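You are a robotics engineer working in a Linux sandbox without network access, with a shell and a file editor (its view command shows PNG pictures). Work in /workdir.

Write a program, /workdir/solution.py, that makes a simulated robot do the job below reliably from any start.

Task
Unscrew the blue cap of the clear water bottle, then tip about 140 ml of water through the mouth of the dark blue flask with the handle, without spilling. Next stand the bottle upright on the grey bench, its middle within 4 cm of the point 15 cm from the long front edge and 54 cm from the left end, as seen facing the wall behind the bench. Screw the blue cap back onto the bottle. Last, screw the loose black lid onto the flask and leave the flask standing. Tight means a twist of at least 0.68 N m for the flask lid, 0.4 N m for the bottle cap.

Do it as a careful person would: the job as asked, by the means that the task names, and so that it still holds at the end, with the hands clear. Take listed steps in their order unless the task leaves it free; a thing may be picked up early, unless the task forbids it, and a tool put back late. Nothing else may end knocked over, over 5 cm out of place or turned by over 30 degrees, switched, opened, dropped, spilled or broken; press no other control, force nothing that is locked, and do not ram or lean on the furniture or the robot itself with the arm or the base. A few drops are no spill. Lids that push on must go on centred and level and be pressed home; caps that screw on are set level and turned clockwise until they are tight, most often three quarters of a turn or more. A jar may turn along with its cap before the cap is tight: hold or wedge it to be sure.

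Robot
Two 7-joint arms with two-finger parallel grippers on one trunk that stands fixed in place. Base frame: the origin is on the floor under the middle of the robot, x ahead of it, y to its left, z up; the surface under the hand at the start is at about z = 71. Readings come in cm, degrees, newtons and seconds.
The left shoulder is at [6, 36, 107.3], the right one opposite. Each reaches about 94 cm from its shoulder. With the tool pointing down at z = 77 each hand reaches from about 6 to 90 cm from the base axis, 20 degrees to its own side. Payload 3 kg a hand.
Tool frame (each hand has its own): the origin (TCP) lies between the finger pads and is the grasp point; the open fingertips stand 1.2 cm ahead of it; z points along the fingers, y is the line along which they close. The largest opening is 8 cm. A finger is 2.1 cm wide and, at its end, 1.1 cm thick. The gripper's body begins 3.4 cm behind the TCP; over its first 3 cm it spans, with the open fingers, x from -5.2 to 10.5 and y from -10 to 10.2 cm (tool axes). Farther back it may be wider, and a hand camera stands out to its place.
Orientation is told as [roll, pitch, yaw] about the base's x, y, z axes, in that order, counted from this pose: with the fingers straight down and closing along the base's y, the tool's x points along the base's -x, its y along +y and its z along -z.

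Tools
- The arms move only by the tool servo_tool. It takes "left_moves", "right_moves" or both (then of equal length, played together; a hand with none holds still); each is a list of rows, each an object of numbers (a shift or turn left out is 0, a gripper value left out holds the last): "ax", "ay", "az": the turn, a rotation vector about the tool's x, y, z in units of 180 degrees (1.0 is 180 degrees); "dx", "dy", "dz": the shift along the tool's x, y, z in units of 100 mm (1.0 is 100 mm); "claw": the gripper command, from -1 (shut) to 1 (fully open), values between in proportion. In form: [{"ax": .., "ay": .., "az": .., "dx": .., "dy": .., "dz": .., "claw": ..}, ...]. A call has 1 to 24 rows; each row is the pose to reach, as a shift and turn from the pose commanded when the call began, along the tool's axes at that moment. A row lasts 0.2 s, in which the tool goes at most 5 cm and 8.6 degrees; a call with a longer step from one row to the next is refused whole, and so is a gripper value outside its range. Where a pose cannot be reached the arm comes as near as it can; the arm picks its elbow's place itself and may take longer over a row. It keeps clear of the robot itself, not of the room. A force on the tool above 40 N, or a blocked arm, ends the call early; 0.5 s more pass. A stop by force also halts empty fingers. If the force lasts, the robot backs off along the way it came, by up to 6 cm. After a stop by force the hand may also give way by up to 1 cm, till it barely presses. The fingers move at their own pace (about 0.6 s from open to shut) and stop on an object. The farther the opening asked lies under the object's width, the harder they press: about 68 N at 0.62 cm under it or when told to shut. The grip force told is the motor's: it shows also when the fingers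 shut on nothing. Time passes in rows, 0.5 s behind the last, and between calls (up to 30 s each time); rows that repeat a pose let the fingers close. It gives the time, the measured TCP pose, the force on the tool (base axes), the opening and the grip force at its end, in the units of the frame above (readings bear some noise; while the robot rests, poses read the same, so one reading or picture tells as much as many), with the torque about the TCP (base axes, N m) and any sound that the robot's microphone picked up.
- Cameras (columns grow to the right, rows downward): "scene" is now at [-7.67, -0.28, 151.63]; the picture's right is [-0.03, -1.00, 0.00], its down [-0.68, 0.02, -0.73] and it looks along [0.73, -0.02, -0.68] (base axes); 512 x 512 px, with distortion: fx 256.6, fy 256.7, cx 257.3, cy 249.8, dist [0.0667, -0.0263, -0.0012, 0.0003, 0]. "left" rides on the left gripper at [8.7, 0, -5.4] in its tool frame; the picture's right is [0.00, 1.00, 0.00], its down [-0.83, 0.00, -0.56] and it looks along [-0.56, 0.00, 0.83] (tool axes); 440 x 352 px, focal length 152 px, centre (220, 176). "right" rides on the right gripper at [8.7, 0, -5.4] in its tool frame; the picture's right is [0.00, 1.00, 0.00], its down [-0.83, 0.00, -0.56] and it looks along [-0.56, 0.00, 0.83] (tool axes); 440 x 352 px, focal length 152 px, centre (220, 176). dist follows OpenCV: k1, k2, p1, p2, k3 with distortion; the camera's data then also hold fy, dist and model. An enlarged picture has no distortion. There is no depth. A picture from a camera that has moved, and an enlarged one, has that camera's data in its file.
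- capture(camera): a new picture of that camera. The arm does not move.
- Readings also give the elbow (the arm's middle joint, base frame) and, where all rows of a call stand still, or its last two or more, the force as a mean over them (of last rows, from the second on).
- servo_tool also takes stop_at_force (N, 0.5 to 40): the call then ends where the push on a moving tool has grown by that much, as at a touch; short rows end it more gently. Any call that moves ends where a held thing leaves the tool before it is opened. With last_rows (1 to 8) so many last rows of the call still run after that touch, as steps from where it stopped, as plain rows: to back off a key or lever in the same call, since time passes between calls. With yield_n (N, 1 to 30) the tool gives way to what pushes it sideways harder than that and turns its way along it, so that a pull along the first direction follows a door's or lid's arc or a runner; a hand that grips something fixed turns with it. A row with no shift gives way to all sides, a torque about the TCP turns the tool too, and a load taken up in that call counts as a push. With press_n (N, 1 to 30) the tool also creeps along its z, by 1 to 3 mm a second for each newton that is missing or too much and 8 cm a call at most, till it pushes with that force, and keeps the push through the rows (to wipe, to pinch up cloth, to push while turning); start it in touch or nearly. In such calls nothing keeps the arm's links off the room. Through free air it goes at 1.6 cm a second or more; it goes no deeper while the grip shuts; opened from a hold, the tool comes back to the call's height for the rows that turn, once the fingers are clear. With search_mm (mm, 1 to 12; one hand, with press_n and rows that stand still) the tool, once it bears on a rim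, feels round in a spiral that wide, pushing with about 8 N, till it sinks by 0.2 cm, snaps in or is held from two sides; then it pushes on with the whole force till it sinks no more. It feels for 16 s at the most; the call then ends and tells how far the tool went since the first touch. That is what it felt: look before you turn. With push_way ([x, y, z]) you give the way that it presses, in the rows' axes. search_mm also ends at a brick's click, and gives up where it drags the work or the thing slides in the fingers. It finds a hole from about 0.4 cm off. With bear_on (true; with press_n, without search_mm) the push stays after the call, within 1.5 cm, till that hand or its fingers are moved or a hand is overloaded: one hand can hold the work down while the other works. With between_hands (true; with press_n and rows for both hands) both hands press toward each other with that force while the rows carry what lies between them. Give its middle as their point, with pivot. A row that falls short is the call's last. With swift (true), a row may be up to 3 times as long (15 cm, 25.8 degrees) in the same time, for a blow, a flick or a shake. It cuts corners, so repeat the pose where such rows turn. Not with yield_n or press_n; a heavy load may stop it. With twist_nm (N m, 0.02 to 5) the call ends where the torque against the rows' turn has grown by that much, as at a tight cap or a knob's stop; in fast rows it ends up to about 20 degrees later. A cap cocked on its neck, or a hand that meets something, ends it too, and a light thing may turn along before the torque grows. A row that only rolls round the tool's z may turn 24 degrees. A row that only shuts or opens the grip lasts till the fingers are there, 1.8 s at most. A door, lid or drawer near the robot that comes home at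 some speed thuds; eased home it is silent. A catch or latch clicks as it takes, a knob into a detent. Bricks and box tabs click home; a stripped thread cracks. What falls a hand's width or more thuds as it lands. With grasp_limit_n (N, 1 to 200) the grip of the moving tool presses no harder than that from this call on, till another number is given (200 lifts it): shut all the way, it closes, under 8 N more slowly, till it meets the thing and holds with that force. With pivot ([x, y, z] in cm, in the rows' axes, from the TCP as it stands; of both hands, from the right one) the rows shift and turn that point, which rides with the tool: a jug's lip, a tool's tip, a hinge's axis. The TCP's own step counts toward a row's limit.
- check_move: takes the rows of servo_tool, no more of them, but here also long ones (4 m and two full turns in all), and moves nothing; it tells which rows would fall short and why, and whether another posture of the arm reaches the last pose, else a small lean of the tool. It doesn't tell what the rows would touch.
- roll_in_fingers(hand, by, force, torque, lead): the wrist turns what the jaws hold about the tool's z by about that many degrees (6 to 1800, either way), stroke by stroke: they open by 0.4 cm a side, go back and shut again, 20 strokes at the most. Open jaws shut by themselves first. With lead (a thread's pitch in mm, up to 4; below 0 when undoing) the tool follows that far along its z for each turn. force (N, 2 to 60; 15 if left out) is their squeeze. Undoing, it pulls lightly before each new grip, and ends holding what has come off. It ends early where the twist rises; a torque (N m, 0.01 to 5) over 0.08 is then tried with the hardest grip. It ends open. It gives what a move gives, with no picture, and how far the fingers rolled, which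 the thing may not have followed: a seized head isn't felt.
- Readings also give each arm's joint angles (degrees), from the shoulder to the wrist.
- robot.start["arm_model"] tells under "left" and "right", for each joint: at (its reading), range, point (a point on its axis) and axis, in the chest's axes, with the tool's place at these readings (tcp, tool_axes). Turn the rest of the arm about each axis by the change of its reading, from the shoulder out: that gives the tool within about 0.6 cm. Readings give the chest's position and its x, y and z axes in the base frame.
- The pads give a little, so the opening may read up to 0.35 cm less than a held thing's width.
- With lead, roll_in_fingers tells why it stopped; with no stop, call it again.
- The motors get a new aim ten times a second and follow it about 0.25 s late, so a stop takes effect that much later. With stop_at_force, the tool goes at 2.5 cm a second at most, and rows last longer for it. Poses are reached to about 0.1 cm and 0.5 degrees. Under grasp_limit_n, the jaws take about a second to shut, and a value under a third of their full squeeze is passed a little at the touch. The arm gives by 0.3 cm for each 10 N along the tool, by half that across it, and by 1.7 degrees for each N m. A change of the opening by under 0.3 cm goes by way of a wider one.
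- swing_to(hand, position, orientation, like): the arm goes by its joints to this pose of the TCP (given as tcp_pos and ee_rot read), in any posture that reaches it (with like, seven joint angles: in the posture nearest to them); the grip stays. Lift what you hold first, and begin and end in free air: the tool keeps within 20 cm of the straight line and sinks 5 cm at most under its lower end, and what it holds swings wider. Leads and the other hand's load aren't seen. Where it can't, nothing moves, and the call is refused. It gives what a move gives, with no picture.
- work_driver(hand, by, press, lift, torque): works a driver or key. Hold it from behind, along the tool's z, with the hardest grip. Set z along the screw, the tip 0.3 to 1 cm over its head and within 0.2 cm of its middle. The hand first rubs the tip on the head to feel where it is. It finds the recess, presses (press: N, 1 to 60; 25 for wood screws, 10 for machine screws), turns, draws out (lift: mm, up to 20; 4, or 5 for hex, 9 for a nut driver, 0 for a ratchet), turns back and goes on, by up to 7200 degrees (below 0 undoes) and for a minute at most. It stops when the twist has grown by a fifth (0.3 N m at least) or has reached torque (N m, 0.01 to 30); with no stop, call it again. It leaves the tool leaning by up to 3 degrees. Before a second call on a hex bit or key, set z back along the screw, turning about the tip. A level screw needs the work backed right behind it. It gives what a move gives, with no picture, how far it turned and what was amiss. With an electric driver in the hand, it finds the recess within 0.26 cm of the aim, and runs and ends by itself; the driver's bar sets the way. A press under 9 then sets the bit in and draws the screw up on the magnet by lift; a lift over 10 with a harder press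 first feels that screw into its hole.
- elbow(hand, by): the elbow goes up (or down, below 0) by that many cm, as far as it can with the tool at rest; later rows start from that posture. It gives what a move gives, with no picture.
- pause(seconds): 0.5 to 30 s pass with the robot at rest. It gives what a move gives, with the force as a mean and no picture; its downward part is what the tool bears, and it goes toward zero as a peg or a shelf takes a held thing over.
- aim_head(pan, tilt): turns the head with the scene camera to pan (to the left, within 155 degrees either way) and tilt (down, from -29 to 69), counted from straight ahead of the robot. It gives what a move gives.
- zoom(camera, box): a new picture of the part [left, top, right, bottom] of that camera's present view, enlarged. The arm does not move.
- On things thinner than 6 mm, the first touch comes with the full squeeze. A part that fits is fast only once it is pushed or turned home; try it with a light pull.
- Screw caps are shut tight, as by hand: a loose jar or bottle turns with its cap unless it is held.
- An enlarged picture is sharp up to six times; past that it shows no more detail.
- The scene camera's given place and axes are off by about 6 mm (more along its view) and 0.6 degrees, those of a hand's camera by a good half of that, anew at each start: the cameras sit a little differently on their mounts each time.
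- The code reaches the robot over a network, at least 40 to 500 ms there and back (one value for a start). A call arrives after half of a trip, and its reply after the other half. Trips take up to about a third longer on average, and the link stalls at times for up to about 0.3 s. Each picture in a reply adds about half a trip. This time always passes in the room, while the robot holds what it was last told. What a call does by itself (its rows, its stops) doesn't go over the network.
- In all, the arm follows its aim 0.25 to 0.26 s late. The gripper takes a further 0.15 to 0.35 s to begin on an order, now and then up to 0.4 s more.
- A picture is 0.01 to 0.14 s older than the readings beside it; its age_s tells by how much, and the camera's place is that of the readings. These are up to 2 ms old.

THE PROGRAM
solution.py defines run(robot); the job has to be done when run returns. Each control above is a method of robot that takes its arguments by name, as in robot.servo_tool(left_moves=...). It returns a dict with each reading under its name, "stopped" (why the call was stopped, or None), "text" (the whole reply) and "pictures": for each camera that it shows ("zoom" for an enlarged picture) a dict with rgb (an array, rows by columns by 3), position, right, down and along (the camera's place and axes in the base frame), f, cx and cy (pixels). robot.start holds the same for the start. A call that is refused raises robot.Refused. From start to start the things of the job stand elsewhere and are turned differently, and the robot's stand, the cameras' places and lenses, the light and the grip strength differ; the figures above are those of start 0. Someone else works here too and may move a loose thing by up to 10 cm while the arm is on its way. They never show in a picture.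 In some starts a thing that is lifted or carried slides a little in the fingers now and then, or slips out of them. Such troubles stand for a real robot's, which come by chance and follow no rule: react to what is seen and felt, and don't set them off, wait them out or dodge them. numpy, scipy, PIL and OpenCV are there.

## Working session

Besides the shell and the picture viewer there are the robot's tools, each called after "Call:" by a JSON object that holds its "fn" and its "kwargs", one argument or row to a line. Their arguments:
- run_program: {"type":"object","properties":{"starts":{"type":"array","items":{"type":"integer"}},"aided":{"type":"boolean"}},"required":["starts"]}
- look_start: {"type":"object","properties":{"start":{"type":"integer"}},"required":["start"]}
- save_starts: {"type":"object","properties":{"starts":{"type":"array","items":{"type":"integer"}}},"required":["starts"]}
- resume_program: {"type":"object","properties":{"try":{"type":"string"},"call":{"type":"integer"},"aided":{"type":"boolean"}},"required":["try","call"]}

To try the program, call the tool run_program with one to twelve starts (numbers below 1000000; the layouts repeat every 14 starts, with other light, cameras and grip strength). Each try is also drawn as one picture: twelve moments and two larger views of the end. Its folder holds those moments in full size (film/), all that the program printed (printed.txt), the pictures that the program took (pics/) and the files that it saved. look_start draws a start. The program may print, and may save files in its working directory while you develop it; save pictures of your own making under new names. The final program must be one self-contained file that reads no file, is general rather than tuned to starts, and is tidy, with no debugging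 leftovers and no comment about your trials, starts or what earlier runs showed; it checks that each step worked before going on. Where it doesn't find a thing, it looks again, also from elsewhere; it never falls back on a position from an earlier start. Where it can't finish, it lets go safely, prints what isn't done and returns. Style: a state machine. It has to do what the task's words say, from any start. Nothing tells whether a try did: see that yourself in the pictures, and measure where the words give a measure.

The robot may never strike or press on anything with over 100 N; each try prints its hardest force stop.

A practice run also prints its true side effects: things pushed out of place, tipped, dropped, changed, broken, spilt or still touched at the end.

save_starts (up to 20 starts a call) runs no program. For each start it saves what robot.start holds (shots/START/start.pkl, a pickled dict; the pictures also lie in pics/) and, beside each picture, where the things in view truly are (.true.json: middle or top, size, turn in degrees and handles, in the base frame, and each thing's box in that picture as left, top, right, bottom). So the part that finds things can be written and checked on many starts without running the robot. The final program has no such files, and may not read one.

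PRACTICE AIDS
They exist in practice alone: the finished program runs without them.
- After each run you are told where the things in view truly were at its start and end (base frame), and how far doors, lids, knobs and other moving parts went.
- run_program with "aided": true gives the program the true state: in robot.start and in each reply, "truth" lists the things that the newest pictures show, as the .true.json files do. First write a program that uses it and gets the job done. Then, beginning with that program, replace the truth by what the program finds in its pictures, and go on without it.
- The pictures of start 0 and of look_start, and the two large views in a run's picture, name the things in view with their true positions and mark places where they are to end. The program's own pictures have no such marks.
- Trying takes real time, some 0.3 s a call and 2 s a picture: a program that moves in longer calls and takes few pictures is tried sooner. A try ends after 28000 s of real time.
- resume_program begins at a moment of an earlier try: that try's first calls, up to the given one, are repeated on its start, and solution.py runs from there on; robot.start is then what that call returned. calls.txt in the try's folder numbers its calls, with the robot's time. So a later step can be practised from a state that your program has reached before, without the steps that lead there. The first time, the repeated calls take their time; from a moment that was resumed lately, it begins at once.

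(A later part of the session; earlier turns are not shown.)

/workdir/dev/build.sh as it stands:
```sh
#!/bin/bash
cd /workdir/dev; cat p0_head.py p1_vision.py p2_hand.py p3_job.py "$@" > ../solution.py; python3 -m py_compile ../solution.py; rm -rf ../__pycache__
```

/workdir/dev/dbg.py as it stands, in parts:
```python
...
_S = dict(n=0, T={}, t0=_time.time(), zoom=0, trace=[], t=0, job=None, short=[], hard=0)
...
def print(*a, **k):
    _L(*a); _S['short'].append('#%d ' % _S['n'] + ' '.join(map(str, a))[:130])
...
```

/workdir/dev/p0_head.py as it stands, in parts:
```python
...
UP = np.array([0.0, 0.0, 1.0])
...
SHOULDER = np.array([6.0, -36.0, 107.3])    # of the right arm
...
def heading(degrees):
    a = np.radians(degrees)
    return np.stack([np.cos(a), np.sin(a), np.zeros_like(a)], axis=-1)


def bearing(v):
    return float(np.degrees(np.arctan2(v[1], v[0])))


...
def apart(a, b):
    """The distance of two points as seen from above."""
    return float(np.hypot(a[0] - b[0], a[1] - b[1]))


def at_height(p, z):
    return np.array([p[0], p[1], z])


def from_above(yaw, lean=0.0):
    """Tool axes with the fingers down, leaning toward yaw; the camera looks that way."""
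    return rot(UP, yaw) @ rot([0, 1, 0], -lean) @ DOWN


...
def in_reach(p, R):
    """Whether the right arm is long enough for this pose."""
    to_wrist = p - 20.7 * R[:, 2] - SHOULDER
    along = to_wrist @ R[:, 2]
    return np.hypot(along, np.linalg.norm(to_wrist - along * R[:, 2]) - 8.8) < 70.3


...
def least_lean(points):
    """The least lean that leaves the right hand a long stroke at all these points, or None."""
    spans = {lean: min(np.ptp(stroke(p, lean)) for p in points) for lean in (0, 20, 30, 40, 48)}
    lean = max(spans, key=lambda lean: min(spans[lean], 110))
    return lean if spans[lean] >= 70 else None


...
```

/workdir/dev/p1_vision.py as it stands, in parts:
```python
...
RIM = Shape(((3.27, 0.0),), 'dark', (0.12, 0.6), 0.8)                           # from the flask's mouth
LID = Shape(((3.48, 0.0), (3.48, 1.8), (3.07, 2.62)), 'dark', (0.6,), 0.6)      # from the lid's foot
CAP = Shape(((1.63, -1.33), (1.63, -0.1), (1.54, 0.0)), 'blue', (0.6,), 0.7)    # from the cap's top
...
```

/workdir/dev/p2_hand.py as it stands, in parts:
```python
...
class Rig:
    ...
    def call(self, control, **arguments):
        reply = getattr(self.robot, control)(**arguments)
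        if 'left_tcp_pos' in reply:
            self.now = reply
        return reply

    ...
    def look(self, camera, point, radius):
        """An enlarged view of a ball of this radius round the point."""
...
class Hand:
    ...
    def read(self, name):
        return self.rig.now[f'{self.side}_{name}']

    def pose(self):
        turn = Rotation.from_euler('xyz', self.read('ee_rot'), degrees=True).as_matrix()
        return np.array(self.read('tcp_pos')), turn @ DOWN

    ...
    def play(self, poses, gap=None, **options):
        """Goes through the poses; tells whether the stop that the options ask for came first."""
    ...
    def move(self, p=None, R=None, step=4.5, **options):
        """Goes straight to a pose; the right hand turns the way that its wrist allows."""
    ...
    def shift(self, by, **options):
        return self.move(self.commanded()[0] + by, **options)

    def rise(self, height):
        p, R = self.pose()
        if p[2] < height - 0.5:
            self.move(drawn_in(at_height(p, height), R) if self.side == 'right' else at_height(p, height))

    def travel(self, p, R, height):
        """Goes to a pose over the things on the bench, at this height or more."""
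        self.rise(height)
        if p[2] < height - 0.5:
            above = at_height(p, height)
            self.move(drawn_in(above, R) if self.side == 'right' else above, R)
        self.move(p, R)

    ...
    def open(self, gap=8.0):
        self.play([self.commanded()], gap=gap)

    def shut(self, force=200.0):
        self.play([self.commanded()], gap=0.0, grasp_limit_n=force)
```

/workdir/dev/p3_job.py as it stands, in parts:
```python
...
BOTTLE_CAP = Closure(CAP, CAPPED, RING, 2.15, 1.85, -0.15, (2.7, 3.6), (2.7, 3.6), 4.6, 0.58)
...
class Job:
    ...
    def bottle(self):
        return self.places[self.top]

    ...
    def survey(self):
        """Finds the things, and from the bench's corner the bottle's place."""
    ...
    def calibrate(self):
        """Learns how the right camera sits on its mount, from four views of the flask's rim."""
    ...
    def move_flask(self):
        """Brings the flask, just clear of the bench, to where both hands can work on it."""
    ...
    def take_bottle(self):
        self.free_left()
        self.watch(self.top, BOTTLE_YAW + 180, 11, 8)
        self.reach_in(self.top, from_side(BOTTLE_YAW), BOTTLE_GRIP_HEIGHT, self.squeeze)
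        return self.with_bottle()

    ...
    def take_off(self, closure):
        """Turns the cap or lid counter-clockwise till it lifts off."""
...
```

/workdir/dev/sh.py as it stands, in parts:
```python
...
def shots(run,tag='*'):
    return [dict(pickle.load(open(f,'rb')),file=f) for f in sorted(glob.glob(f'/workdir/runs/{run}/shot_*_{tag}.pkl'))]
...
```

```bash
cd /workdir; for s in 200 202 203 204 206 207 208 209 210 211; do f=runs/012_start$s/log.txt; echo "== $s"; awk '/take_lid>reach_down R1/{print substr($0,1,120)} /set_lid>set_on R1[0-9] stop/{print substr($0,1,130)}' $f | cut -d' ' -f3- ; awk '/set_lid/{f=1} f&&/see flask/{print $NF}' $f | head -2 | tr '\n' ' '; grep "screw_lid" $f | grep -E "gras|pres" | awk '{for(i=1;i<=NF;i++){if($i~/^y-?[0-9]+$/)y=$i; if($i~/^g[0-9]/)g=$i; if($i~/^\[/)p=$i}; split(p,a,","); printf "%s:%s%s ", y,a[3],g}'; echo; done
```

```text
== 200
take_lid>reach_down R18  [49.04,-12.93,99.47] y148 l0.3 F[-0.4,0.7,-0.6] T0.02 g7.99/0 
take_lid>reach_down R1 gras=60.0 [48.98,-12.94,73.01] y148 l0.3 F[-0.03,-0.03,0.02] T0.00 g6.84/60 
set_lid>set_on R12 stop=4 [43.87,3.74,90.49] y226 l0.2 F[0.0,-0.7,0.0] T0.05 g6.77/57 STOP8 
[0.05,-0.02,-0.06] [0.04,-0.03,-0.02] y227:90.34]g6.83/68 y92:90.20]g6.83/68 y-44:90.04]g6.83/68 y136:89.93]g6.84/68 y65:89.88]g6.84/68 
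== 202
take_lid>reach_down R19  [53.91,-18.11,99.42] y150 l0.2 F[-0.2,0.4,-0.1] T-0.01 g7.99/0 
take_lid>reach_down R1 gras=60.0 [53.82,-17.99,72.98] y151 l0.1 F[-0.14,0.25,0.17] T0.02 g6.98/59 
take_lid>reach_down R12  [54.03,-18.11,99.51] y100 l0.4 F[1.1,1.3,-0.1] T-0.02 g8.01/0 
take_lid>reach_down R1 gras=60.0 [53.99,-18.06,73.14] y100 l0.1 F[-0.14,0.03,0.22] T0.00 g6.77/60 
set_lid>set_on R13 stop=4 [49.15,-2.22,90.59] y218 l0.3 F[1.0,-0.8,0.4] T0.02 g6.77/60 STOP10
[-0.04,-0.04,0.17] [0.00,-0.06,0.19] y218:90.47]g6.75/68 y83:90.31]g6.75/68 y-52:90.17]g6.75/68 y127:90.43]g6.74/69 y59:90.32]g6.74/68 
== 203
take_lid>reach_down R16  [73.80,-18.05,99.43] y125 l0.1 F[0.0,-0.3,-0.5] T0.02 g7.99/0 
take_lid>reach_down R1 gras=60.0 [74.04,-18.14,73.00] y125 l0.3 F[0.23,0.0,0.06] T0.00 g6.84/61 
set_lid>set_on R13 stop=4 [69.32,-2.02,90.46] y208 l0.3 F[0.7,-1.0,0.6] T-0.02 g6.84/61 STOP11
[0.01,-0.12,0.20] [0.13,-0.09,0.25] y208:90.59]g6.74/60 y68:90.41]g6.74/60 y-62:90.28]g6.81/61 y118:90.16]g6.79/61 y48:90.09]g6.79/61 
== 204
take_lid>reach_down R19  [59.03,-13.07,99.41] y154 l0.3 F[-0.7,-0.6,1.1] T0.05 g7.99/0 
take_lid>reach_down R1 gras=60.0 [58.96,-13.02,73.15] y153 l0.2 F[0.1,0.01,0.07] T-0.01 g7.03/59 
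take_lid>reach_down R13  [58.94,-13.13,99.42] y103 l0.2 F[-1.2,-1.0,-0.9] T-0.01 g7.99/0 
take_lid>reach_down R1 gras=60.0 [58.80,-13.21,72.96] y103 l0.4 F[0.28,-0.18,0.01] T-0.02 g6.82/60 
set_lid>set_on R12 stop=4 [53.69,4.03,90.40] y220 l0.6 F[0.5,-0.5,0.6] T0.02 g6.82/58 STOP10
[-0.05,-0.12,0.18] [-0.02,-0.09,0.13] y220:90.45]g6.80/59 y85:90.30]g6.80/59 y-50:90.18]g6.80/59 y129:90.25]g6.79/59 y61:90.19]g6.79/59 
== 206
take_lid>reach_down R19  [58.94,-18.09,99.47] y149 l0.2 F[0.1,-0.4,0.8] T0.01 g7.99/0 
take_lid>reach_down R1 gras=60.0 [58.90,-18.03,73.02] y148 l0.3 F[0.21,0.22,-0.11] T-0.03 g6.80/60 
set_lid>set_on R12 stop=4 [54.14,-1.26,90.48] y216 l0.3 F[0.0,0.5,0.0] T0.02 g6.79/59 STOP9 
[-0.06,-0.18,0.16] [-0.07,-0.20,0.09] y216:90.48]g6.82/68 y81:90.32]g6.82/67 y-55:90.15]g6.82/68 y126:90.26]g6.79/68 y58:90.18]g6.79/67 
== 207
take_lid>reach_down R19  [54.04,-17.99,99.55] y151 l0.1 F[0.6,0.2,-0.4] T0.01 g7.99/0 
take_lid>reach_down R1 gras=60.0 [53.87,-17.97,72.79] y150 l0.2 F[-0.29,-0.02,0.27] T-0.01 g6.99/64 
take_lid>reach_down R13  [54.07,-18.09,99.48] y101 l0.2 F[0.6,-0.1,0.4] T0.04 g8.02/0 
take_lid>reach_down R1 gras=60.0 [53.89,-18.14,72.71] y100 l0.1 F[0.13,0.03,-0.05] T0.01 g6.79/64 
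set_lid>set_on R13 stop=4 [48.58,-1.82,90.17] y218 l0.1 F[0.2,0.7,-0.4] T0.01 g6.79/64 STOP11
[-0.16,-0.09,0.01] [-0.13,-0.14,-0.11] y219:90.28]g6.82/64 y84:90.15]g6.82/63 y-52:89.98]g6.82/64 y129:90.14]g6.79/64 y61:90.04]g6.79/64 
== 208
take_lid>reach_down R16  [54.06,-18.01,99.51] y131 l0.3 F[0.0,-0.5,0.4] T0.02 g7.97/0 
take_lid>reach_down R1 gras=60.0 [54.08,-17.96,72.87] y130 l0.2 F[-0.08,0.04,0.15] T0.02 g6.82/59 
set_lid>set_on R13 stop=4 [49.11,-1.43,90.33] y219 l0.2 F[-0.2,0.3,0.8] T0.03 g6.82/59 STOP11
[0.12,-0.03,0.07] [0.10,-0.00,0.10] y218:90.44]g6.83/67 y79:90.27]g6.83/67 y-51:90.15]g6.83/67 y128:90.18]g6.74/66 y60:90.11]g6.74/65 
== 209
take_lid>reach_down R16  [59.04,-17.98,99.56] y129 l0.2 F[-0.4,0.2,0.5] T0.02 g8.00/0 
take_lid>reach_down R1 gras=60.0 [59.07,-18.13,72.91] y128 l0.1 F[-0.13,0.03,0.25] T0.00 g6.83/60 
set_lid>set_on R12 stop=4 [54.89,-2.00,90.36] y215 l0.1 F[0.7,-0.1,0.4] T0.03 g6.83/60 STOP10
[0.08,-0.08,0.06] [0.06,-0.08,0.06] y215:90.33]g6.78/67 y80:90.15]g6.78/66 y-55:90.03]g6.78/66 y125:90.08]g6.83/67 y56:90.00]g6.83/67 
== 210
take_lid>reach_down R16  [59.04,-22.96,99.54] y124 l0.1 F[-0.2,-0.2,-0.4] T0.02 g8.01/0 
take_lid>reach_down R1 gras=60.0 [59.06,-22.87,72.98] y124 l0.4 F[-0.12,-0.04,-0.2] T0.00 g6.82/62 
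set_lid>set_on R12 stop=4 [54.10,-6.44,90.44] y212 l0.5 F[1.3,0.6,-0.9] T-0.06 g6.82/62 STOP row 8 (left hand): the force
[0.07,0.02,0.08] [0.08,0.02,0.09] y211:90.52]g6.84/62 y77:90.37]g6.84/62 y-58:90.22]g6.84/62 y121:90.09]g6.81/62 y52:90.02]g6.81/62 
== 211
take_lid>reach_down R18  [58.93,-22.97,99.43] y134 l0.2 F[0.7,0.0,0.0] T0.03 g7.98/0 
take_lid>reach_down R1 gras=60.0 [58.90,-22.84,72.94] y134 l0.1 F[0.2,-0.12,-0.01] T-0.02 g6.80/60 
set_lid>set_on R13 stop=4 [53.77,-7.22,90.38] y211 l0.1 F[-0.2,-0.3,1.4] T0.05 g6.80/60 STOP10
[-0.05,-0.04,0.13] [0.01,-0.02,0.05] y211:90.53]g6.77/68 y71:90.39]g6.77/68 y-59:90.22]g6.77/68 y121:90.11]g6.80/68 y52:90.03]g6.80/68 
```

```bash
cd /workdir/dev; grep -c "NONE" ../runs/012_start2*/log.txt | tr '\n' ' '; cat > x3.py <<'EOF'
def _body(job):
    h = job.right; rig = job.rig; shots = []
    def tr(name='bottle cap'):
        r = rig.call('capture', camera='right'); t = {t['name']: t for t in r['truth']}.get(name)
        if not t:
            r = rig.call('capture', camera='scene'); t = {t['name']: t for t in r['truth']}.get(name)
        return (np.array(t['centre']), t) if t else (None, None)
    def pics(tag, c, t, yaw):
        for height, y in ((24, yaw), (9, yaw + 90)):
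            h.move(at_height(c, 72 + height), from_above(y)); rig.look('right', c, 3.5 if height < 20 else 10)
            shots.append(dict(tag=tag, zoom=_S['zoom'], true=t, mount=rig.mounts['right']))
        _pk.dump(shots, open('shots.pkl', 'wb'))
    job.survey(); job.calibrate(); job.move_flask(); job.take_bottle(); job.lean = least_lean([job.bottle()]); job.take_off(BOTTLE_CAP)
    S = job.work_spot + [15, -9, 0]; away = bearing(S - SHOULDER); yaw = away + 90
    R = from_above(yaw, job.lean); h.move(at_height(S, 98), R); h.move(at_height(S, 75), R); h.shift(-3.5 * UP, step=0.3, stop_at_force=3); h.open(5.5); h.shift(6 * UP)
    c, t = tr(); print('laid', c - S, t['tilt']); pics('up', c, t, away)
    yaw = away - 90 + 0.0 if int(h.pose()[0][0] * 100) % 2 else away + 80
    try:
      for k in range(4):
        R = from_above(yaw, -45); p = at_height(c, 72.78) + (0.8 * heading(yaw) if k % 2 else 0) * (1 if k == 3 else -1)
        h.open(6.0); h.move(p + 9 * UP, R); st = h.move(p, R, step=1.0, stop_at_force=4); z = h.pose()[0][2]; h.shut(30.0); g = h.read('finger_gap')
        h.shift(4 * UP); R = from_above(yaw, 35); h.move(at_height(S, 76), R); st2 = h.shift(-4 * UP, step=0.3, stop_at_force=3); z2 = h.pose()[0][2]
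        h.open(5.0); h.shift(7 * UP); c, t = tr(); print('tip', k, 'yaw %.0f' % yaw, st, z, g, st2, z2, '->', c - S, t['tilt'], t['yaw']); pics('tip%d' % k, c, dict(t, hand=yaw), away)
    except Setback as e:
        print('SETBACK', e); h.open(); h.shift(10 * UP)
    for name, shape, grip, cases in (('bottle cap', CAP, 0.75, ((12, 0), (24, 0), (24, 1), (24, 2), (24, 1), (24, 2))), ('flask lid', LID, 0.1, ((10, 1), (20, 0), (20, 1), (20, 2)))):
        h.move(at_height(S, 100), from_above(away)); c, t = tr(name)
        for height, speed in cases:
            if c is None or 10 < t['tilt'] < 170: break
            R = from_above(105 if shape is LID else away + 80)
            h.open(); h.travel(c + (grip + 8) * UP, R, 95); h.move(c + grip * UP, R, step=2.0, stop_at_force=5); h.shut(60.0)
            D = S + ([0, -12, 0] if shape is LID else 0)
            h.rise(71 + height + 1.4); h.move(at_height(D + [0, -speed, 0], 71 + height + 1.4), R)
            p = h.pose()[0]; h.play([(p + [0, 2.0 * speed * (k + 1), 0], R) for k in range(4)], gap=8.0 if shape is LID else 4.0)
            rig.call('pause', seconds=2.0); h.move(at_height(D, 100), R); c, t = tr(name)
            print('drop', name, height, speed, '->', None if c is None else (c - D, t['tilt']))
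            if c is not None and t['tilt'] > 10 and in_reach(at_height(c, 82), from_above(away)) and apart(c, job.places[RIM]) > 13: pics('drop', c, t, away)
EOF
./build.sh dbg.py x3.py
```

```text
../runs/012_start200/log.txt:0 ../runs/012_start201/log.txt:14 ../runs/012_start202/log.txt:0 ../runs/012_start203/log.txt:2 ../runs/012_start204/log.txt:0 ../runs/012_start205/log.txt:0 ../runs/012_start206/log.txt:1 ../runs/012_start207/log.txt:0 ../runs/012_start208/log.txt:0 ../runs/012_start209/log.txt:0 ../runs/012_start210/log.txt:0 ../runs/012_start211/log.txt:5 
```

Call:
{"fn": "run_program", "kwargs": {
  "starts": [2,3,4,11,12],
  "aided": true
}}

```text
start 2: the program ran to its end; ended at 323 s after 171 calls; force stops 1, the hardest at 40 N; side effects: flask is still touched; water bottle is still touched; water bottle/cap was dropped, not set down; picture: runs/013_start2/film.png
truly, at the start (base frame, cm): water bottle middle [51.4, 18.8, 82.5], turned 151.0 degrees; flask middle [49.7, 0.2, 79.5], turned 164.0 degrees; bench front top [55.0, 4.0, 71.0], turned -90.0 degrees; bottle cap middle [51.4, 18.8, 93.6], turned 151.0 degrees
truly, at the end (base frame, cm): water bottle middle [51.5, 18.9, 82.5], turned 155.0 degrees; flask middle [49.2, -3.6, 79.5], turned -96.0 degrees; bench front top [55.0, 4.0, 71.0], turned -90.0 degrees; bottle cap middle [60.9, -4.3, 71.7], turned 126.0 degrees; flask lid middle [54.0, -17.9, 72.8], turned -90.0 degrees; right front corner flap tab middle [83.6, -0.3, 74.0], turned to 0.1 degrees (shut 0.0, open 60.0); mobile phone middle [75.3, 20.0, 71.5], turned -20.0 degrees; right front corner flap middle [85.0, -1.3, 73.9], turned to 0.0 degrees (shut 0.0, open 90.0); right front corner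 flap middle [85.2, -1.8, 74.0], turned to 0.0 degrees (shut 0.0, open 90.0); front wall middle [85.0, 8.2, 74.0], turned to 0.0 degrees (shut 0.0, open 90.0); marker cap middle [70.0, -28.9, 72.0], turned 179.0 degrees; front wall middle [85.0, 8.7, 73.9], turned to 0.0 degrees (shut 0.0, open 90.0); left front corner flap tab middle [83.4, 16.6, 74.1], turned to -0.0 degrees (shut 0.0, open 60.0); left front corner flap middle [85.0, 18.2, 74.2], turned to 3.6 degrees (shut 0.0, open 90.0); black marker pen middle [69.8, -33.9, 71.9], turned 180.0 degrees; right side wall middle [94.0, -1.7, 74.0], turned to 0.0 degrees (shut 0.0, open 90.0)
truly, parts that move: right front corner flap turns from 0 (shut) to 90 (open) degrees: 0 at the start, 0 to 0 on the way, 0 at the end; front wall turns from 0 (shut) to 90 (open) degrees: 0 at the start, 0 to 0 on the way, 0 at the end; left front corner flap turns from 0 (shut) to 90 (open) degrees: 3.6 at the start, 3.6 to 3.6 on the way, 3.6 at the end; right front corner flap tab turns from 0 (shut) to 60 (open) degrees: 0.1 at the start, 0.1 to 0.1 on the way, 0.1 at the end; right front corner flap turns from 0 (shut) to 90 (open) degrees: 0 at the start, 0 to 0 on the way, 0 at the end; right front corner flap turns from 0 (shut) to 90 (open) degrees: 0 at the start, 0 to 0 on the way, 0 at the end; front wall turns from 0 (shut) to 90 (open) degrees: 0 at the start, 0 to 0 on the way, 0 at the end; front wall turns from 0 (shut) to 90 (open) degrees: 0 at the start, 0 to 0 on the way, 0 at the end
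#153 hardest press of base, trunk or arm so far: 54 N
#154 heard: thud
#154 hardest press of base, trunk or arm so far: 54 N
#155 hardest press of base, trunk or arm so far: 54 N
#156 hardest press of base, trunk or arm so far: 54 N
#157 drop bottle cap 24 0 -> (array([-0.04,  0.03,  0.7 ]), 0)
#158 hardest press of base, trunk or arm so far: 54 N
#159 hardest press of base, trunk or arm so far: 54 N
#160 hardest press of base, trunk or arm so far: 54 N
#161 hardest press of base, trunk or arm so far: 54 N
#162 hardest press of base, trunk or arm so far: 54 N
#163 hardest press of base, trunk or arm so far: 54 N
#164 hardest press of base, trunk or arm so far: 54 N
#165 heard: thud
#165 hardest press of base, trunk or arm so far: 54 N
#166 hardest press of base, trunk or arm so far: 54 N
#167 hardest press of base, trunk or arm so far: 54 N
#168 drop bottle cap 24 1 -> (array([-3.34,  6.23,  0.7 ]), 0)
#169 hardest press of base, trunk or arm so far: 54 N
#170 hardest press of base, trunk or arm so far: 54 N
#171 hardest press of base, trunk or arm so far: 54 N
  self.move(p, R)
    ~~~~~~~~~^^^^^^
  File "solution.py", line 459, in move
    stopped = self.play([(p0 + (p - p0) * s, rot(UP, spin * s) @ Rotation.from_rotvec(rest * s).as_matrix() @ R0)
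                         for s in eased(steps)], **options)
  File "solution.py", line 442, in play
    raise Setback(stopped)
<run_path>.Setback: stopped in row 6 (right hand): the force on the tool passed its limit at 40 N (the readings are from after the stop); the commanded pose is now the measured one

sim 323 real 678

start 3: the program ran to its end; ended at 418 s after 221 calls; force stops 1, the hardest at 40 N; side effects: water bottle is still touched; water bottle/cap was dropped, not set down; flask/cap was dropped, not set down; picture: runs/013_start3/film.png
truly, at the start (base frame, cm): water bottle middle [61.1, 18.4, 82.5], turned 27.0 degrees; flask middle [49.3, 3.0, 79.5], turned -83.0 degrees; bench front top [55.0, 4.0, 71.0], turned -90.0 degrees; bottle cap middle [61.1, 18.4, 93.6], turned 27.0 degrees
truly, at the end (base frame, cm): water bottle middle [61.2, 18.4, 82.5], turned 35.0 degrees; flask middle [49.3, -3.1, 79.5], turned -82.0 degrees; bench front top [55.0, 4.0, 71.0], turned -90.0 degrees; mobile phone middle [75.3, 20.0, 71.5], turned -20.0 degrees; bottle cap middle [63.8, -3.3, 71.7], turned -70.0 degrees; left front corner flap middle [85.0, 18.2, 74.2], turned to 3.6 degrees (shut 0.0, open 90.0); front wall middle [85.0, 8.2, 74.0], turned to 0.0 degrees (shut 0.0, open 90.0); flask lid middle [63.8, -20.0, 72.8], turned -101.0 degrees; marker cap middle [70.0, -28.9, 72.0], turned 179.0 degrees; black marker pen middle [69.8, -33.9, 71.9], turned 180.0 degrees; right front corner flap middle [85.2, -1.8, 74.0], turned to 0.0 degrees (shut 0.0, open 90.0); left side wall middle [93.8, 18.2, 74.1], turned to 2.5 degrees (shut 0.0, open 90.0); box blank middle [93.9, 8.2, 74.0], turned -179.0 degrees; order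 card middle [80.0, -41.5, 71.0], turned -2.0 degrees; left front corner flap middle [94.8, 36.0, 72.6], turned to 178.2 degrees (shut 0.0, open 90.0); left side wall middle [88.5, 44.8, 72.6], turned to 2.2 degrees (shut 0.0, open 90.0)
truly, parts that move: front wall turns from 0 (shut) to 90 (open) degrees: 0 at the start, 0 to 0 on the way, 0 at the end; right front corner flap turns from 0 (shut) to 90 (open) degrees: 0 at the start, 0 to 0 on the way, 0 at the end; left front corner flap turns from 0 (shut) to 90 (open) degrees: 3.6 at the start, 3.6 to 3.6 on the way, 3.6 at the end; left side wall turns from 0 (shut) to 90 (open) degrees: 2.5 at the start, 2.5 to 2.5 on the way, 2.5 at the end; right side wall turns from 0 (shut) to 90 (open) degrees: 0 at the start, 0 to 0 on the way, 0 at the end; left front corner flap turns from 0 (shut) to 90 (open) degrees: 3.6 at the start, 3.6 to 3.6 on the way, 3.6 at the end; front wall turns from 0 (shut) to 90 (open) degrees: 0 at the start, 0 to 0 on the way, 0 at the end; left side wall turns from 0 (shut) to 90 (open) degrees: 2.2 at the start, 2.2 to 2.2 on the way, 2.2 at the end
#202 hardest press of base, trunk or arm so far: 37 N
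#203 hardest press of base, trunk or arm so far: 37 N
#204 hardest press of base, trunk or arm so far: 37 N
#205 hardest press of base, trunk or arm so far: 37 N
#206 hardest press of base, trunk or arm so far: 37 N
#207 heard: thud
#207 hardest press of base, trunk or arm so far: 37 N
#208 hardest press of base, trunk or arm so far: 37 N
#209 hardest press of base, trunk or arm so far: 37 N
#210 drop flask lid 20 1 -> (array([-0.1 ,  3.02,  1.8 ]), 0)
#211 hardest press of base, trunk or arm so far: 37 N
#212 hardest press of base, trunk or arm so far: 37 N
#213 hardest press of base, trunk or arm so far: 37 N
#214 hardest press of base, trunk or arm so far: 37 N
#215 hardest press of base, trunk or arm so far: 37 N
#216 hardest press of base, trunk or arm so far: 37 N
#217 hardest press of base, trunk or arm so far: 37 N
#218 heard: thud
#218 hardest press of base, trunk or arm so far: 37 N
#219 hardest press of base, trunk or arm so far: 37 N
#220 hardest press of base, trunk or arm so far: 37 N
#221 drop flask lid 20 2 -> (array([-0.  ,  2.22,  1.8 ]), 0)
sim 417 real 848

start 4: the program ran to its end; ended at 493 s after 247 calls; force stops 1, the hardest at 40 N; side effects: water bottle is still touched; flask/cap was dropped, not set down; water bottle/cap was dropped, not set down; picture: runs/013_start4/film.png
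truly, at the start (base frame, cm): water bottle middle [49.1, 24.4, 82.5], turned -83.0 degrees; flask middle [49.8, 5.6, 79.5], turned 140.0 degrees; bench front top [50.0, 9.0, 71.0], turned -90.0 degrees; bottle cap middle [49.1, 24.4, 93.6], turned -83.0 degrees; flask lid middle [49.0, -12.9, 72.8], turned -90.0 degrees
truly, at the end (base frame, cm): water bottle middle [49.0, 24.4, 82.5], turned -84.0 degrees; flask middle [44.0, 2.4, 79.5], turned -98.0 degrees; bench front top [50.0, 9.0, 71.0], turned -90.0 degrees; mobile phone middle [70.3, 25.0, 71.5], turned -20.0 degrees; bottle cap middle [59.2, 2.0, 71.7], turned -118.0 degrees; flask lid middle [58.0, -12.9, 72.8], turned -90.0 degrees; marker cap middle [65.1, -23.9, 72.0], turned 179.0 degrees; black marker pen middle [64.8, -28.8, 71.9], turned 180.0 degrees; left front corner flap middle [80.0, 23.2, 74.2], turned to 3.6 degrees (shut 0.0, open 90.0); front wall middle [80.0, 13.2, 74.0], turned to 0.0 degrees (shut 0.0, open 90.0); right front corner flap tab middle [78.6, 4.7, 74.0], turned to 0.1 degrees (shut 0.0, open 60.0); order card middle [75.0, -36.5, 71.0], turned -2.0 degrees; right front corner flap middle [80.2, 3.2, 74.0], turned to 0.0 degrees (shut 0.0, open 90.0); left side wall middle [88.8, 23.2, 74.1], turned to 2.5 degrees (shut 0.0, open 90.0); box blank middle [88.9, 13.3, 74.0], turned -179.0 degrees; left side wall middle [83.5, 49.8, 72.6], turned to 2.2 degrees (shut 0.0, open 90.0)
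truly, parts that move: right front corner flap turns from 0 (shut) to 90 (open) degrees: 0 at the start, 0 to 0 on the way, 0 at the end; front wall turns from 0 (shut) to 90 (open) degrees: 0 at the start, 0 to 0 on the way, 0 at the end; front wall turns from 0 (shut) to 90 (open) degrees: 0 at the start, 0 to 0 on the way, 0 at the end; right front corner flap turns from 0 (shut) to 90 (open) degrees: 0 at the start, 0 to 0 on the way, 0 at the end; right front corner flap turns from 0 (shut) to 90 (open) degrees: 0 at the start, 0 to 0 on the way, 0 at the end; left front corner flap tab turns from 0 (shut) to 60 (open) degrees: -0 at the start, -0 to -0 on the way, -0 at the end; front wall turns from 0 (shut) to 90 (open) degrees: 0 at the start, 0 to 0 on the way, 0 at the end; left front corner flap turns from 0 (shut) to 90 (open) degrees: 3.6 at the start, 3.6 to 3.6 on the way, 3.6 at the end
#228 hardest press of base, trunk or arm so far: 44 N
#229 hardest press of base, trunk or arm so far: 44 N
#230 hardest press of base, trunk or arm so far: 44 N
#231 hardest press of base, trunk or arm so far: 44 N
#232 hardest press of base, trunk or arm so far: 44 N
#233 heard: thud
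#233 hardest press of base, trunk or arm so far: 44 N
#234 hardest press of base, trunk or arm so far: 44 N
#235 hardest press of base, trunk or arm so far: 44 N
#236 drop flask lid 20 1 -> (array([-4.14,  3.12,  1.8 ]), 0)
#237 hardest press of base, trunk or arm so far: 44 N
#238 hardest press of base, trunk or arm so far: 44 N
#239 hardest press of base, trunk or arm so far: 44 N
#240 hardest press of base, trunk or arm so far: 44 N
#241 hardest press of base, trunk or arm so far: 44 N
#242 hardest press of base, trunk or arm so far: 44 N
#243 hardest press of base, trunk or arm so far: 44 N
#244 heard: thud
#244 hardest press of base, trunk or arm so far: 44 N
#245 hardest press of base, trunk or arm so far: 44 N
#246 hardest press of base, trunk or arm so far: 44 N
#247 drop flask lid 20 2 -> (array([-1.04,  4.12,  1.8 ]), 0)
sim 492 real 915

start 11: the program ran to its end; ended at 365 s after 213 calls; force stops 0; side effects: water bottle is still touched; flask/cap was dropped, not set down; water bottle/cap was dropped, not set down; picture: runs/013_start11/film.png
truly, at the start (base frame, cm): water bottle middle [48.6, 18.7, 82.5], turned 47.0 degrees; flask middle [47.1, -5.5, 79.5], turned -127.0 degrees; bench front top [55.0, 4.0, 71.0], turned -90.0 degrees; bottle cap middle [48.6, 18.7, 93.6], turned 47.0 degrees; flask lid middle [54.0, -17.9, 72.8], turned -90.0 degrees
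truly, at the end (base frame, cm): water bottle middle [48.6, 18.7, 82.5], turned 47.0 degrees; flask middle [48.9, -3.4, 79.5], turned -96.0 degrees; bench front top [55.0, 4.0, 71.0], turned -90.0 degrees; flask lid middle [64.0, -16.5, 72.8], turned -71.0 degrees; mobile phone middle [75.3, 20.0, 71.5], turned -20.0 degrees; marker cap middle [70.0, -28.9, 72.0], turned 179.0 degrees; bottle cap middle [63.7, -11.4, 72.6], turned 14.0 degrees; black marker pen middle [69.8, -33.9, 71.9], turned 180.0 degrees; left front corner flap middle [85.0, 18.2, 74.2], turned to 3.6 degrees (shut 0.0, open 90.0); order card middle [80.0, -41.5, 71.0], turned -2.0 degrees; front wall middle [85.0, 8.2, 74.0], turned to 0.0 degrees (shut 0.0, open 90.0); right front corner flap middle [85.2, -1.8, 74.0], turned to 0.0 degrees (shut 0.0, open 90.0); right side wall middle [94.0, -1.7, 74.0], turned to 0.0 degrees (shut 0.0, open 90.0)
truly, parts that move: right front corner flap turns from 0 (shut) to 90 (open) degrees: 0 at the start, 0 to 0 on the way, 0 at the end; front wall turns from 0 (shut) to 90 (open) degrees: 0 at the start, 0 to 0 on the way, 0 at the end; front wall turns from 0 (shut) to 90 (open) degrees: 0 at the start, 0 to 0 on the way, 0 at the end; front wall turns from 0 (shut) to 90 (open) degrees: 0 at the start, 0 to 0 on the way, 0 at the end; left front corner flap tab turns from 0 (shut) to 60 (open) degrees: -0 at the start, -0 to -0 on the way, -0 at the end; left front corner flap turns from 0 (shut) to 90 (open) degrees: 3.6 at the start, 3.6 to 3.6 on the way, 3.6 at the end; left front corner flap turns from 0 (shut) to 90 (open) degrees: 3.6 at the start, 3.6 to 3.6 on the way, 3.6 at the end; left front corner flap turns from 0 (shut) to 90 (open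) degrees: 1.1 at the start, 1.1 to 1.1 on the way, 1.1 at the end
#194 hardest press of base, trunk or arm so far: 52 N
#195 hardest press of base, trunk or arm so far: 52 N
#196 hardest press of base, trunk or arm so far: 52 N
#197 hardest press of base, trunk or arm so far: 52 N
#198 hardest press of base, trunk or arm so far: 52 N
#199 heard: thud
#199 hardest press of base, trunk or arm so far: 52 N
#200 hardest press of base, trunk or arm so far: 52 N
#201 hardest press of base, trunk or arm so far: 52 N
#202 drop flask lid 20 1 -> (array([-0.75, -0.94,  1.8 ]), 0)
#203 hardest press of base, trunk or arm so far: 52 N
#204 hardest press of base, trunk or arm so far: 52 N
#205 hardest press of base, trunk or arm so far: 52 N
#206 hardest press of base, trunk or arm so far: 52 N
#207 hardest press of base, trunk or arm so far: 52 N
#208 hardest press of base, trunk or arm so far: 52 N
#209 hardest press of base, trunk or arm so far: 52 N
#210 heard: thud
#210 hardest press of base, trunk or arm so far: 52 N
#211 hardest press of base, trunk or arm so far: 52 N
#212 hardest press of base, trunk or arm so far: 52 N
#213 drop flask lid 20 2 -> (array([0.05, 6.06, 1.8 ]), 0)
sim 365 real 726

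start 12: the program ran to its end; ended at 496 s after 247 calls; force stops 0; side effects: water bottle is still touched; water bottle/cap was dropped, not set down; flask/cap was dropped, not set down; picture: runs/013_start12/film.png
truly, at the start (base frame, cm): water bottle middle [54.4, 20.8, 82.5], turned -161.0 degrees; flask middle [61.2, 0.5, 79.5], turned 99.0 degrees; bench front top [55.0, 4.0, 71.0], turned -90.0 degrees; bottle cap middle [54.4, 20.8, 93.6], turned -161.0 degrees; flask lid middle [54.0, -17.9, 72.8], turned -90.0 degrees
truly, at the end (base frame, cm): water bottle middle [54.4, 20.8, 82.5], turned -161.0 degrees; flask middle [49.1, 0.1, 79.5], turned -13.0 degrees; bench front top [55.0, 4.0, 71.0], turned -90.0 degrees; mobile phone middle [75.3, 20.0, 71.5], turned -20.0 degrees; flask lid middle [64.6, -17.9, 72.8], turned -82.0 degrees; bottle cap middle [64.3, -4.3, 71.7], turned 173.0 degrees; marker cap middle [70.0, -28.9, 72.0], turned 179.0 degrees; black marker pen middle [69.8, -33.9, 71.9], turned 180.0 degrees; left front corner flap middle [85.0, 18.2, 74.2], turned to 3.6 degrees (shut 0.0, open 90.0); front wall middle [85.0, 8.2, 74.0], turned to 0.0 degrees (shut 0.0, open 90.0); right front corner flap tab middle [83.6, -0.3, 74.0], turned to 0.1 degrees (shut 0.0, open 60.0); order card middle [80.0, -41.5, 71.0], turned -2.0 degrees; right front corner flap middle [85.2, -1.8, 74.0], turned to 0.0 degrees (shut 0.0, open 90.0); left side wall middle [93.8, 18.2, 74.1], turned to 2.5 degrees (shut 0.0, open 90.0); box blank middle [93.9, 8.2, 74.0], turned -179.0 degrees; left side wall middle [88.5, 44.8, 72.6], turned to 2.2 degrees (shut 0.0, open 90.0)
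truly, parts that move: right front corner flap tab turns from 0 (shut) to 60 (open) degrees: 0.1 at the start, 0.1 to 0.1 on the way, 0.1 at the end; right front corner flap turns from 0 (shut) to 90 (open) degrees: 0 at the start, 0 to 0 on the way, 0 at the end; right front corner flap turns from 0 (shut) to 90 (open) degrees: 0 at the start, 0 to 0 on the way, 0 at the end; front wall turns from 0 (shut) to 90 (open) degrees: 0 at the start, 0 to 0 on the way, 0 at the end; front wall turns from 0 (shut) to 90 (open) degrees: 0 at the start, 0 to 0 on the way, 0 at the end; left front corner flap turns from 0 (shut) to 90 (open) degrees: 3.6 at the start, 3.6 to 3.6 on the way, 3.6 at the end; left front corner flap tab turns from 0 (shut) to 60 (open) degrees: -0 at the start, -0 to -0 on the way, -0 at the end; left front corner flap turns from 0 (shut) to 90 (open) degrees: 3.6 at the start, 3.6 to 3.6 on the way, 3.6 at the end
#228 hardest press of base, trunk or arm so far: 45 N
#229 hardest press of base, trunk or arm so far: 45 N
#230 hardest press of base, trunk or arm so far: 45 N
#231 hardest press of base, trunk or arm so far: 45 N
#232 hardest press of base, trunk or arm so far: 45 N
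#233 heard: thud
#233 hardest press of base, trunk or arm so far: 45 N
#234 hardest press of base, trunk or arm so far: 45 N
#235 hardest press of base, trunk or arm so far: 45 N
#236 drop flask lid 20 1 -> (array([3.38, 4.85, 1.8 ]), 0)
#237 hardest press of base, trunk or arm so far: 45 N
#238 hardest press of base, trunk or arm so far: 45 N
#239 hardest press of base, trunk or arm so far: 45 N
#240 hardest press of base, trunk or arm so far: 45 N
#241 hardest press of base, trunk or arm so far: 45 N
#242 hardest press of base, trunk or arm so far: 45 N
#243 hardest press of base, trunk or arm so far: 45 N
#244 heard: thud
#244 hardest press of base, trunk or arm so far: 45 N
#245 hardest press of base, trunk or arm so far: 45 N
#246 hardest press of base, trunk or arm so far: 45 N
#247 drop flask lid 20 2 -> (array([0.28, 4.65, 1.8 ]), 0)
sim 495 real 951
```

```bash
cd /workdir; for s in 2 3 4 11 12; do f=runs/013_start$s/log.txt; echo "== $s"; grep -E "^(laid|tip|drop|SETBACK)" $f | sed 's/array//; s/bottle //; s/flask //' | cut -c1-120; awk '/hardest press/{m=$(NF-1); if(m!=l){print substr($0,1,110), m; l=m}}' $f; grep "STOP [a-z]" $f | cut -c1-110; done
```

```text
== 2
laid [ 0.26 -0.07  0.7 ] 0
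tip 0 yaw 104 True 78.95 0.12 True 74.0 -> [ 0.16 -0.07  0.7 ] 0 125.0
tip 1 yaw 104 True 78.63 0.05 True 73.99 -> [ 0.26 -0.07  0.7 ] 0 125.0
tip 2 yaw 104 True 78.45 0.0 True 73.99 -> [0.26 0.03 0.7 ] 0 125.0
tip 3 yaw 104 True 78.37 0.02 True 73.97 -> [0.86 0.13 0.7 ] 0 125.0
drop cap 12 0 -> (([ 0.06, -0.07,  0.7 ]), 0)
drop cap 24 0 -> (([-0.04,  0.03,  0.7 ]), 0)
drop cap 24 1 -> (([-3.34,  6.23,  0.7 ]), 0)
80 t142  R11 stop=4 [64.95,-9.97,78.95] y104 l44.1 F[1.7,0.1,0.5] T-0.03 g6.02/0 STOP row 6 (right hand): the  45
108 t200  R12 stop=4 [64.86,-10.31,78.45] y104 l44.4 F[-0.8,-0.7,0.3] T0.04 g6.06/0 STOP row 7 (right hand): t 54
80 t142  R11 stop=4 [64.95,-9.97,78.95] y104 l44.1 F[1.7,0.1,0.5] T-0.03 g6.02/0 STOP row 6 (right hand): the 
94 t171  R12 stop=4 [65.08,-10.85,78.63] y103 l44.2 F[1.2,0.6,-0.8] T-0.02 g6.03/0 STOP row 7 (right hand): th
108 t200  R12 stop=4 [64.86,-10.31,78.45] y104 l44.4 F[-0.8,-0.7,0.3] T0.04 g6.06/0 STOP row 7 (right hand): t
122 t229  R12 stop=4 [64.51,-9.17,78.37] y104 l44.6 F[0.1,-0.6,0.5] T0.01 g5.96/0 STOP row 7 (right hand): the
171 t323  R6  [60.74,-4.18,84.48] y104 l0.6 F[-1.0,0.3,3.4] T-0.03 g8.00/0 STOP row 6 (right hand): the force 
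== 3
laid [-0.2  -0.08  0.7 ] 0
SETBACK stopped in row 11 (right hand): the arm was blocked (forearm on something outside); the commanded pose is now th
drop cap 12 0 -> (([-0.4 , -0.38,  0.7 ]), 180)
drop cap 24 0 -> (([0.1 , 0.02, 0.7 ]), 180)
drop cap 24 1 -> (([-0.1 ,  2.22,  0.7 ]), 180)
drop cap 24 2 -> (([ 1.5 , 10.02,  0.7 ]), 0)
drop cap 24 1 -> (([-0.3 ,  3.22,  0.7 ]), 0)
drop cap 24 2 -> (([-0.  ,  6.92,  0.7 ]), 0)
drop lid 10 1 -> (([-0.  ,  3.02,  1.8 ]), 0)
drop lid 20 0 -> (([ 5.6 , -0.78,  1.8 ]), 0)
drop lid 20 1 -> (([-0.1 ,  3.02,  1.8 ]), 0)
drop lid 20 2 -> (([-0.  ,  2.22,  1.8 ]), 0)
90 t167  R12  [64.40,-9.68,77.48] y-66 l20.1 F[-0.1,0.4,0.3] T0.03 g3.10/25 STOP row 11 (right hand): the arm  37
76 t136  R14 stop=3 [63.55,-10.32,72.21] y114 l0.2 F[0.4,-0.6,0.5] T-0.01 g3.12/68 STOP row 12 (right hand): t
90 t167  R12  [64.40,-9.68,77.48] y-66 l20.1 F[-0.1,0.4,0.3] T0.03 g3.10/25 STOP row 11 (right hand): the arm 
== 4
laid [-0.04 -0.08  0.7 ] 0
tip 0 yaw 110 True 78.25 0.0 True 73.97 -> [ 0.06 -0.08  0.7 ] 0 -108.0
tip 1 yaw 110 True 77.94 0.01 True 73.96 -> [0.36 0.12 0.7 ] 0 -108.0
tip 2 yaw 110 True 77.86 0.01 True 74.01 -> [0.76 0.32 0.7 ] 0 -108.0
tip 3 yaw 110 True 77.81 0.0 True 73.97 -> [1.16 0.42 0.7 ] 0 -108.0
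drop cap 12 0 -> (([0.16, 0.02, 0.7 ]), 0)
drop cap 24 0 -> (([-0.04,  0.02,  0.7 ]), 0)
drop cap 24 1 -> (([-0.04,  1.02,  0.7 ]), 0)
drop cap 24 2 -> (([-0.14, -1.08,  0.7 ]), 0)
drop cap 24 1 -> (([-0.14,  2.32,  0.7 ]), 0)
drop cap 24 2 -> (([0.16, 7.02, 0.7 ]), 0)
drop lid 10 1 -> (([-0.14,  1.62,  1.8 ]), 0)
drop lid 20 0 -> (([-0.14, -0.18,  1.8 ]), 0)
drop lid 20 1 -> (([-4.14,  3.12,  1.8 ]), 0)
drop lid 20 2 -> (([-1.04,  4.12,  1.8 ]), 0)
80 t154  R12 stop=4 [59.21,-4.72,78.25] y110 l44.4 F[0.0,-0.7,-0.7] T-0.01 g6.03/0 STOP row 7 (right hand): th 43
94 t185  R12 stop=4 [59.60,-5.45,77.94] y110 l44.3 F[0.4,-0.1,0.1] T-0.03 g5.98/0 STOP row 7 (right hand): the 44
70 t136  R14 stop=3 [59.03,-5.00,72.20] y121 l0.1 F[-0.6,0.3,-0.5] T0.02 g3.14/59 STOP row 12 (right hand): th
80 t154  R12 stop=4 [59.21,-4.72,78.25] y110 l44.4 F[0.0,-0.7,-0.7] T-0.01 g6.03/0 STOP row 7 (right hand): th
94 t185  R12 stop=4 [59.60,-5.45,77.94] y110 l44.3 F[0.4,-0.1,0.1] T-0.03 g5.98/0 STOP row 7 (right hand): the
108 t215  R12 stop=4 [59.63,-4.46,77.86] y110 l44.5 F[0.3,-0.3,-0.3] T-0.03 g6.04/0 STOP row 8 (right hand): t
122 t246  R12 stop=4 [59.72,-3.46,77.81] y110 l44.6 F[-0.1,-0.6,1.2] T-0.01 g5.94/0 STOP row 8 (right hand): t
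== 11
laid [0.05 0.26 0.7 ] 0
tip 0 yaw 104 True 79.03 0.0 True 73.98 -> [0.85 0.36 0.7 ] 0 17.0
tip 1 yaw 104 True 78.86 0.0 True 73.98 -> [1.05 0.46 0.7 ] 0 17.0
tip 2 yaw 104 True 78.66 0.01 True 73.99 -> [1.45 0.56 0.7 ] 0 17.0
tip 3 yaw 104 True 78.58 0.0 True 73.98 -> [2.15 0.76 0.7 ] 0 18.0
drop cap 12 0 -> (([-0.05,  0.06,  0.7 ]), 0)
drop cap 24 0 -> (([-0.25, -0.84,  1.6 ]), 90)
drop lid 10 1 -> (([-1.05,  1.86,  1.8 ]), 0)
drop lid 20 0 -> (([ 0.05, -0.04,  1.8 ]), 0)
drop lid 20 1 -> (([-0.75, -0.94,  1.8 ]), 0)
drop lid 20 2 -> (([0.05, 6.06, 1.8 ]), 0)
86 t137  R12 stop=4 [64.25,-9.73,79.03] y104 l44.4 F[-0.4,0.6,-0.5] T0.01 g6.04/0 STOP row 7 (right hand): the 44
100 t163  R12 stop=4 [65.33,-10.45,78.86] y104 l44.2 F[-0.8,0.1,0.6] T-0.03 g6.03/0 STOP row 7 (right hand): t 52
86 t137  R12 stop=4 [64.25,-9.73,79.03] y104 l44.4 F[-0.4,0.6,-0.5] T0.01 g6.04/0 STOP row 7 (right hand): the
100 t163  R12 stop=4 [65.33,-10.45,78.86] y104 l44.2 F[-0.8,0.1,0.6] T-0.03 g6.03/0 STOP row 7 (right hand): t
114 t190  R12 stop=4 [65.27,-9.54,78.66] y104 l44.2 F[-0.2,0.2,-0.4] T0.00 g6.01/0 STOP row 7 (right hand): th
128 t216  R12 stop=4 [65.50,-8.55,78.58] y104 l44.3 F[-0.7,0.7,0.5] T0.02 g5.94/0 STOP row 7 (right hand): the
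== 12
laid [0.08 0.15 0.7 ] 0
tip 0 yaw 104 True 78.96 0.0 True 74.0 -> [0.18 0.15 0.7 ] 0 172.0
tip 1 yaw 104 True 78.49 0.02 True 73.99 -> [0.18 0.15 0.7 ] 0 171.0
tip 2 yaw 104 True 78.43 0.05 True 74.0 -> [0.18 0.15 0.7 ] 0 171.0
tip 3 yaw 104 True 78.02 0.05 True 73.98 -> [0.18 0.15 0.7 ] 0 171.0
drop cap 12 0 -> (([-0.02,  0.05,  0.7 ]), 0)
drop cap 24 0 -> (([0.08, 0.05, 0.7 ]), 0)
drop cap 24 1 -> (([-0.12,  3.75,  0.7 ]), 0)
drop cap 24 2 -> (([0.28, 2.85, 0.7 ]), 0)
drop cap 24 1 -> (([-0.12,  2.95,  0.7 ]), 0)
drop cap 24 2 -> (([-0.02,  6.25,  0.7 ]), 0)
drop lid 10 1 -> (([0.18, 2.45, 1.8 ]), 0)
drop lid 20 0 -> (([7.18, 3.05, 1.8 ]), 0)
drop lid 20 1 -> (([3.38, 4.85, 1.8 ]), 0)
drop lid 20 2 -> (([0.28, 4.65, 1.8 ]), 0)
80 t153  R12 stop=4 [64.85,-9.94,78.96] y104 l43.7 F[-0.2,0.0,0.9] T0.04 g6.01/0 STOP row 7 (right hand): the  45
80 t153  R12 stop=4 [64.85,-9.94,78.96] y104 l43.7 F[-0.2,0.0,0.9] T0.04 g6.01/0 STOP row 7 (right hand): the 
94 t183  R12 stop=4 [65.19,-10.65,78.49] y103 l44.3 F[0.1,0.3,0.0] T0.02 g5.97/0 STOP row 7 (right hand): the 
108 t214  R12 stop=4 [64.99,-9.84,78.43] y104 l44.3 F[0.2,0.3,0.1] T0.01 g6.02/0 STOP row 7 (right hand): the 
122 t246  R12 stop=4 [64.89,-9.12,78.02] y104 l43.7 F[-0.1,-1.1,0.6] T0.02 g6.00/0 STOP row 8 (right hand): th
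```

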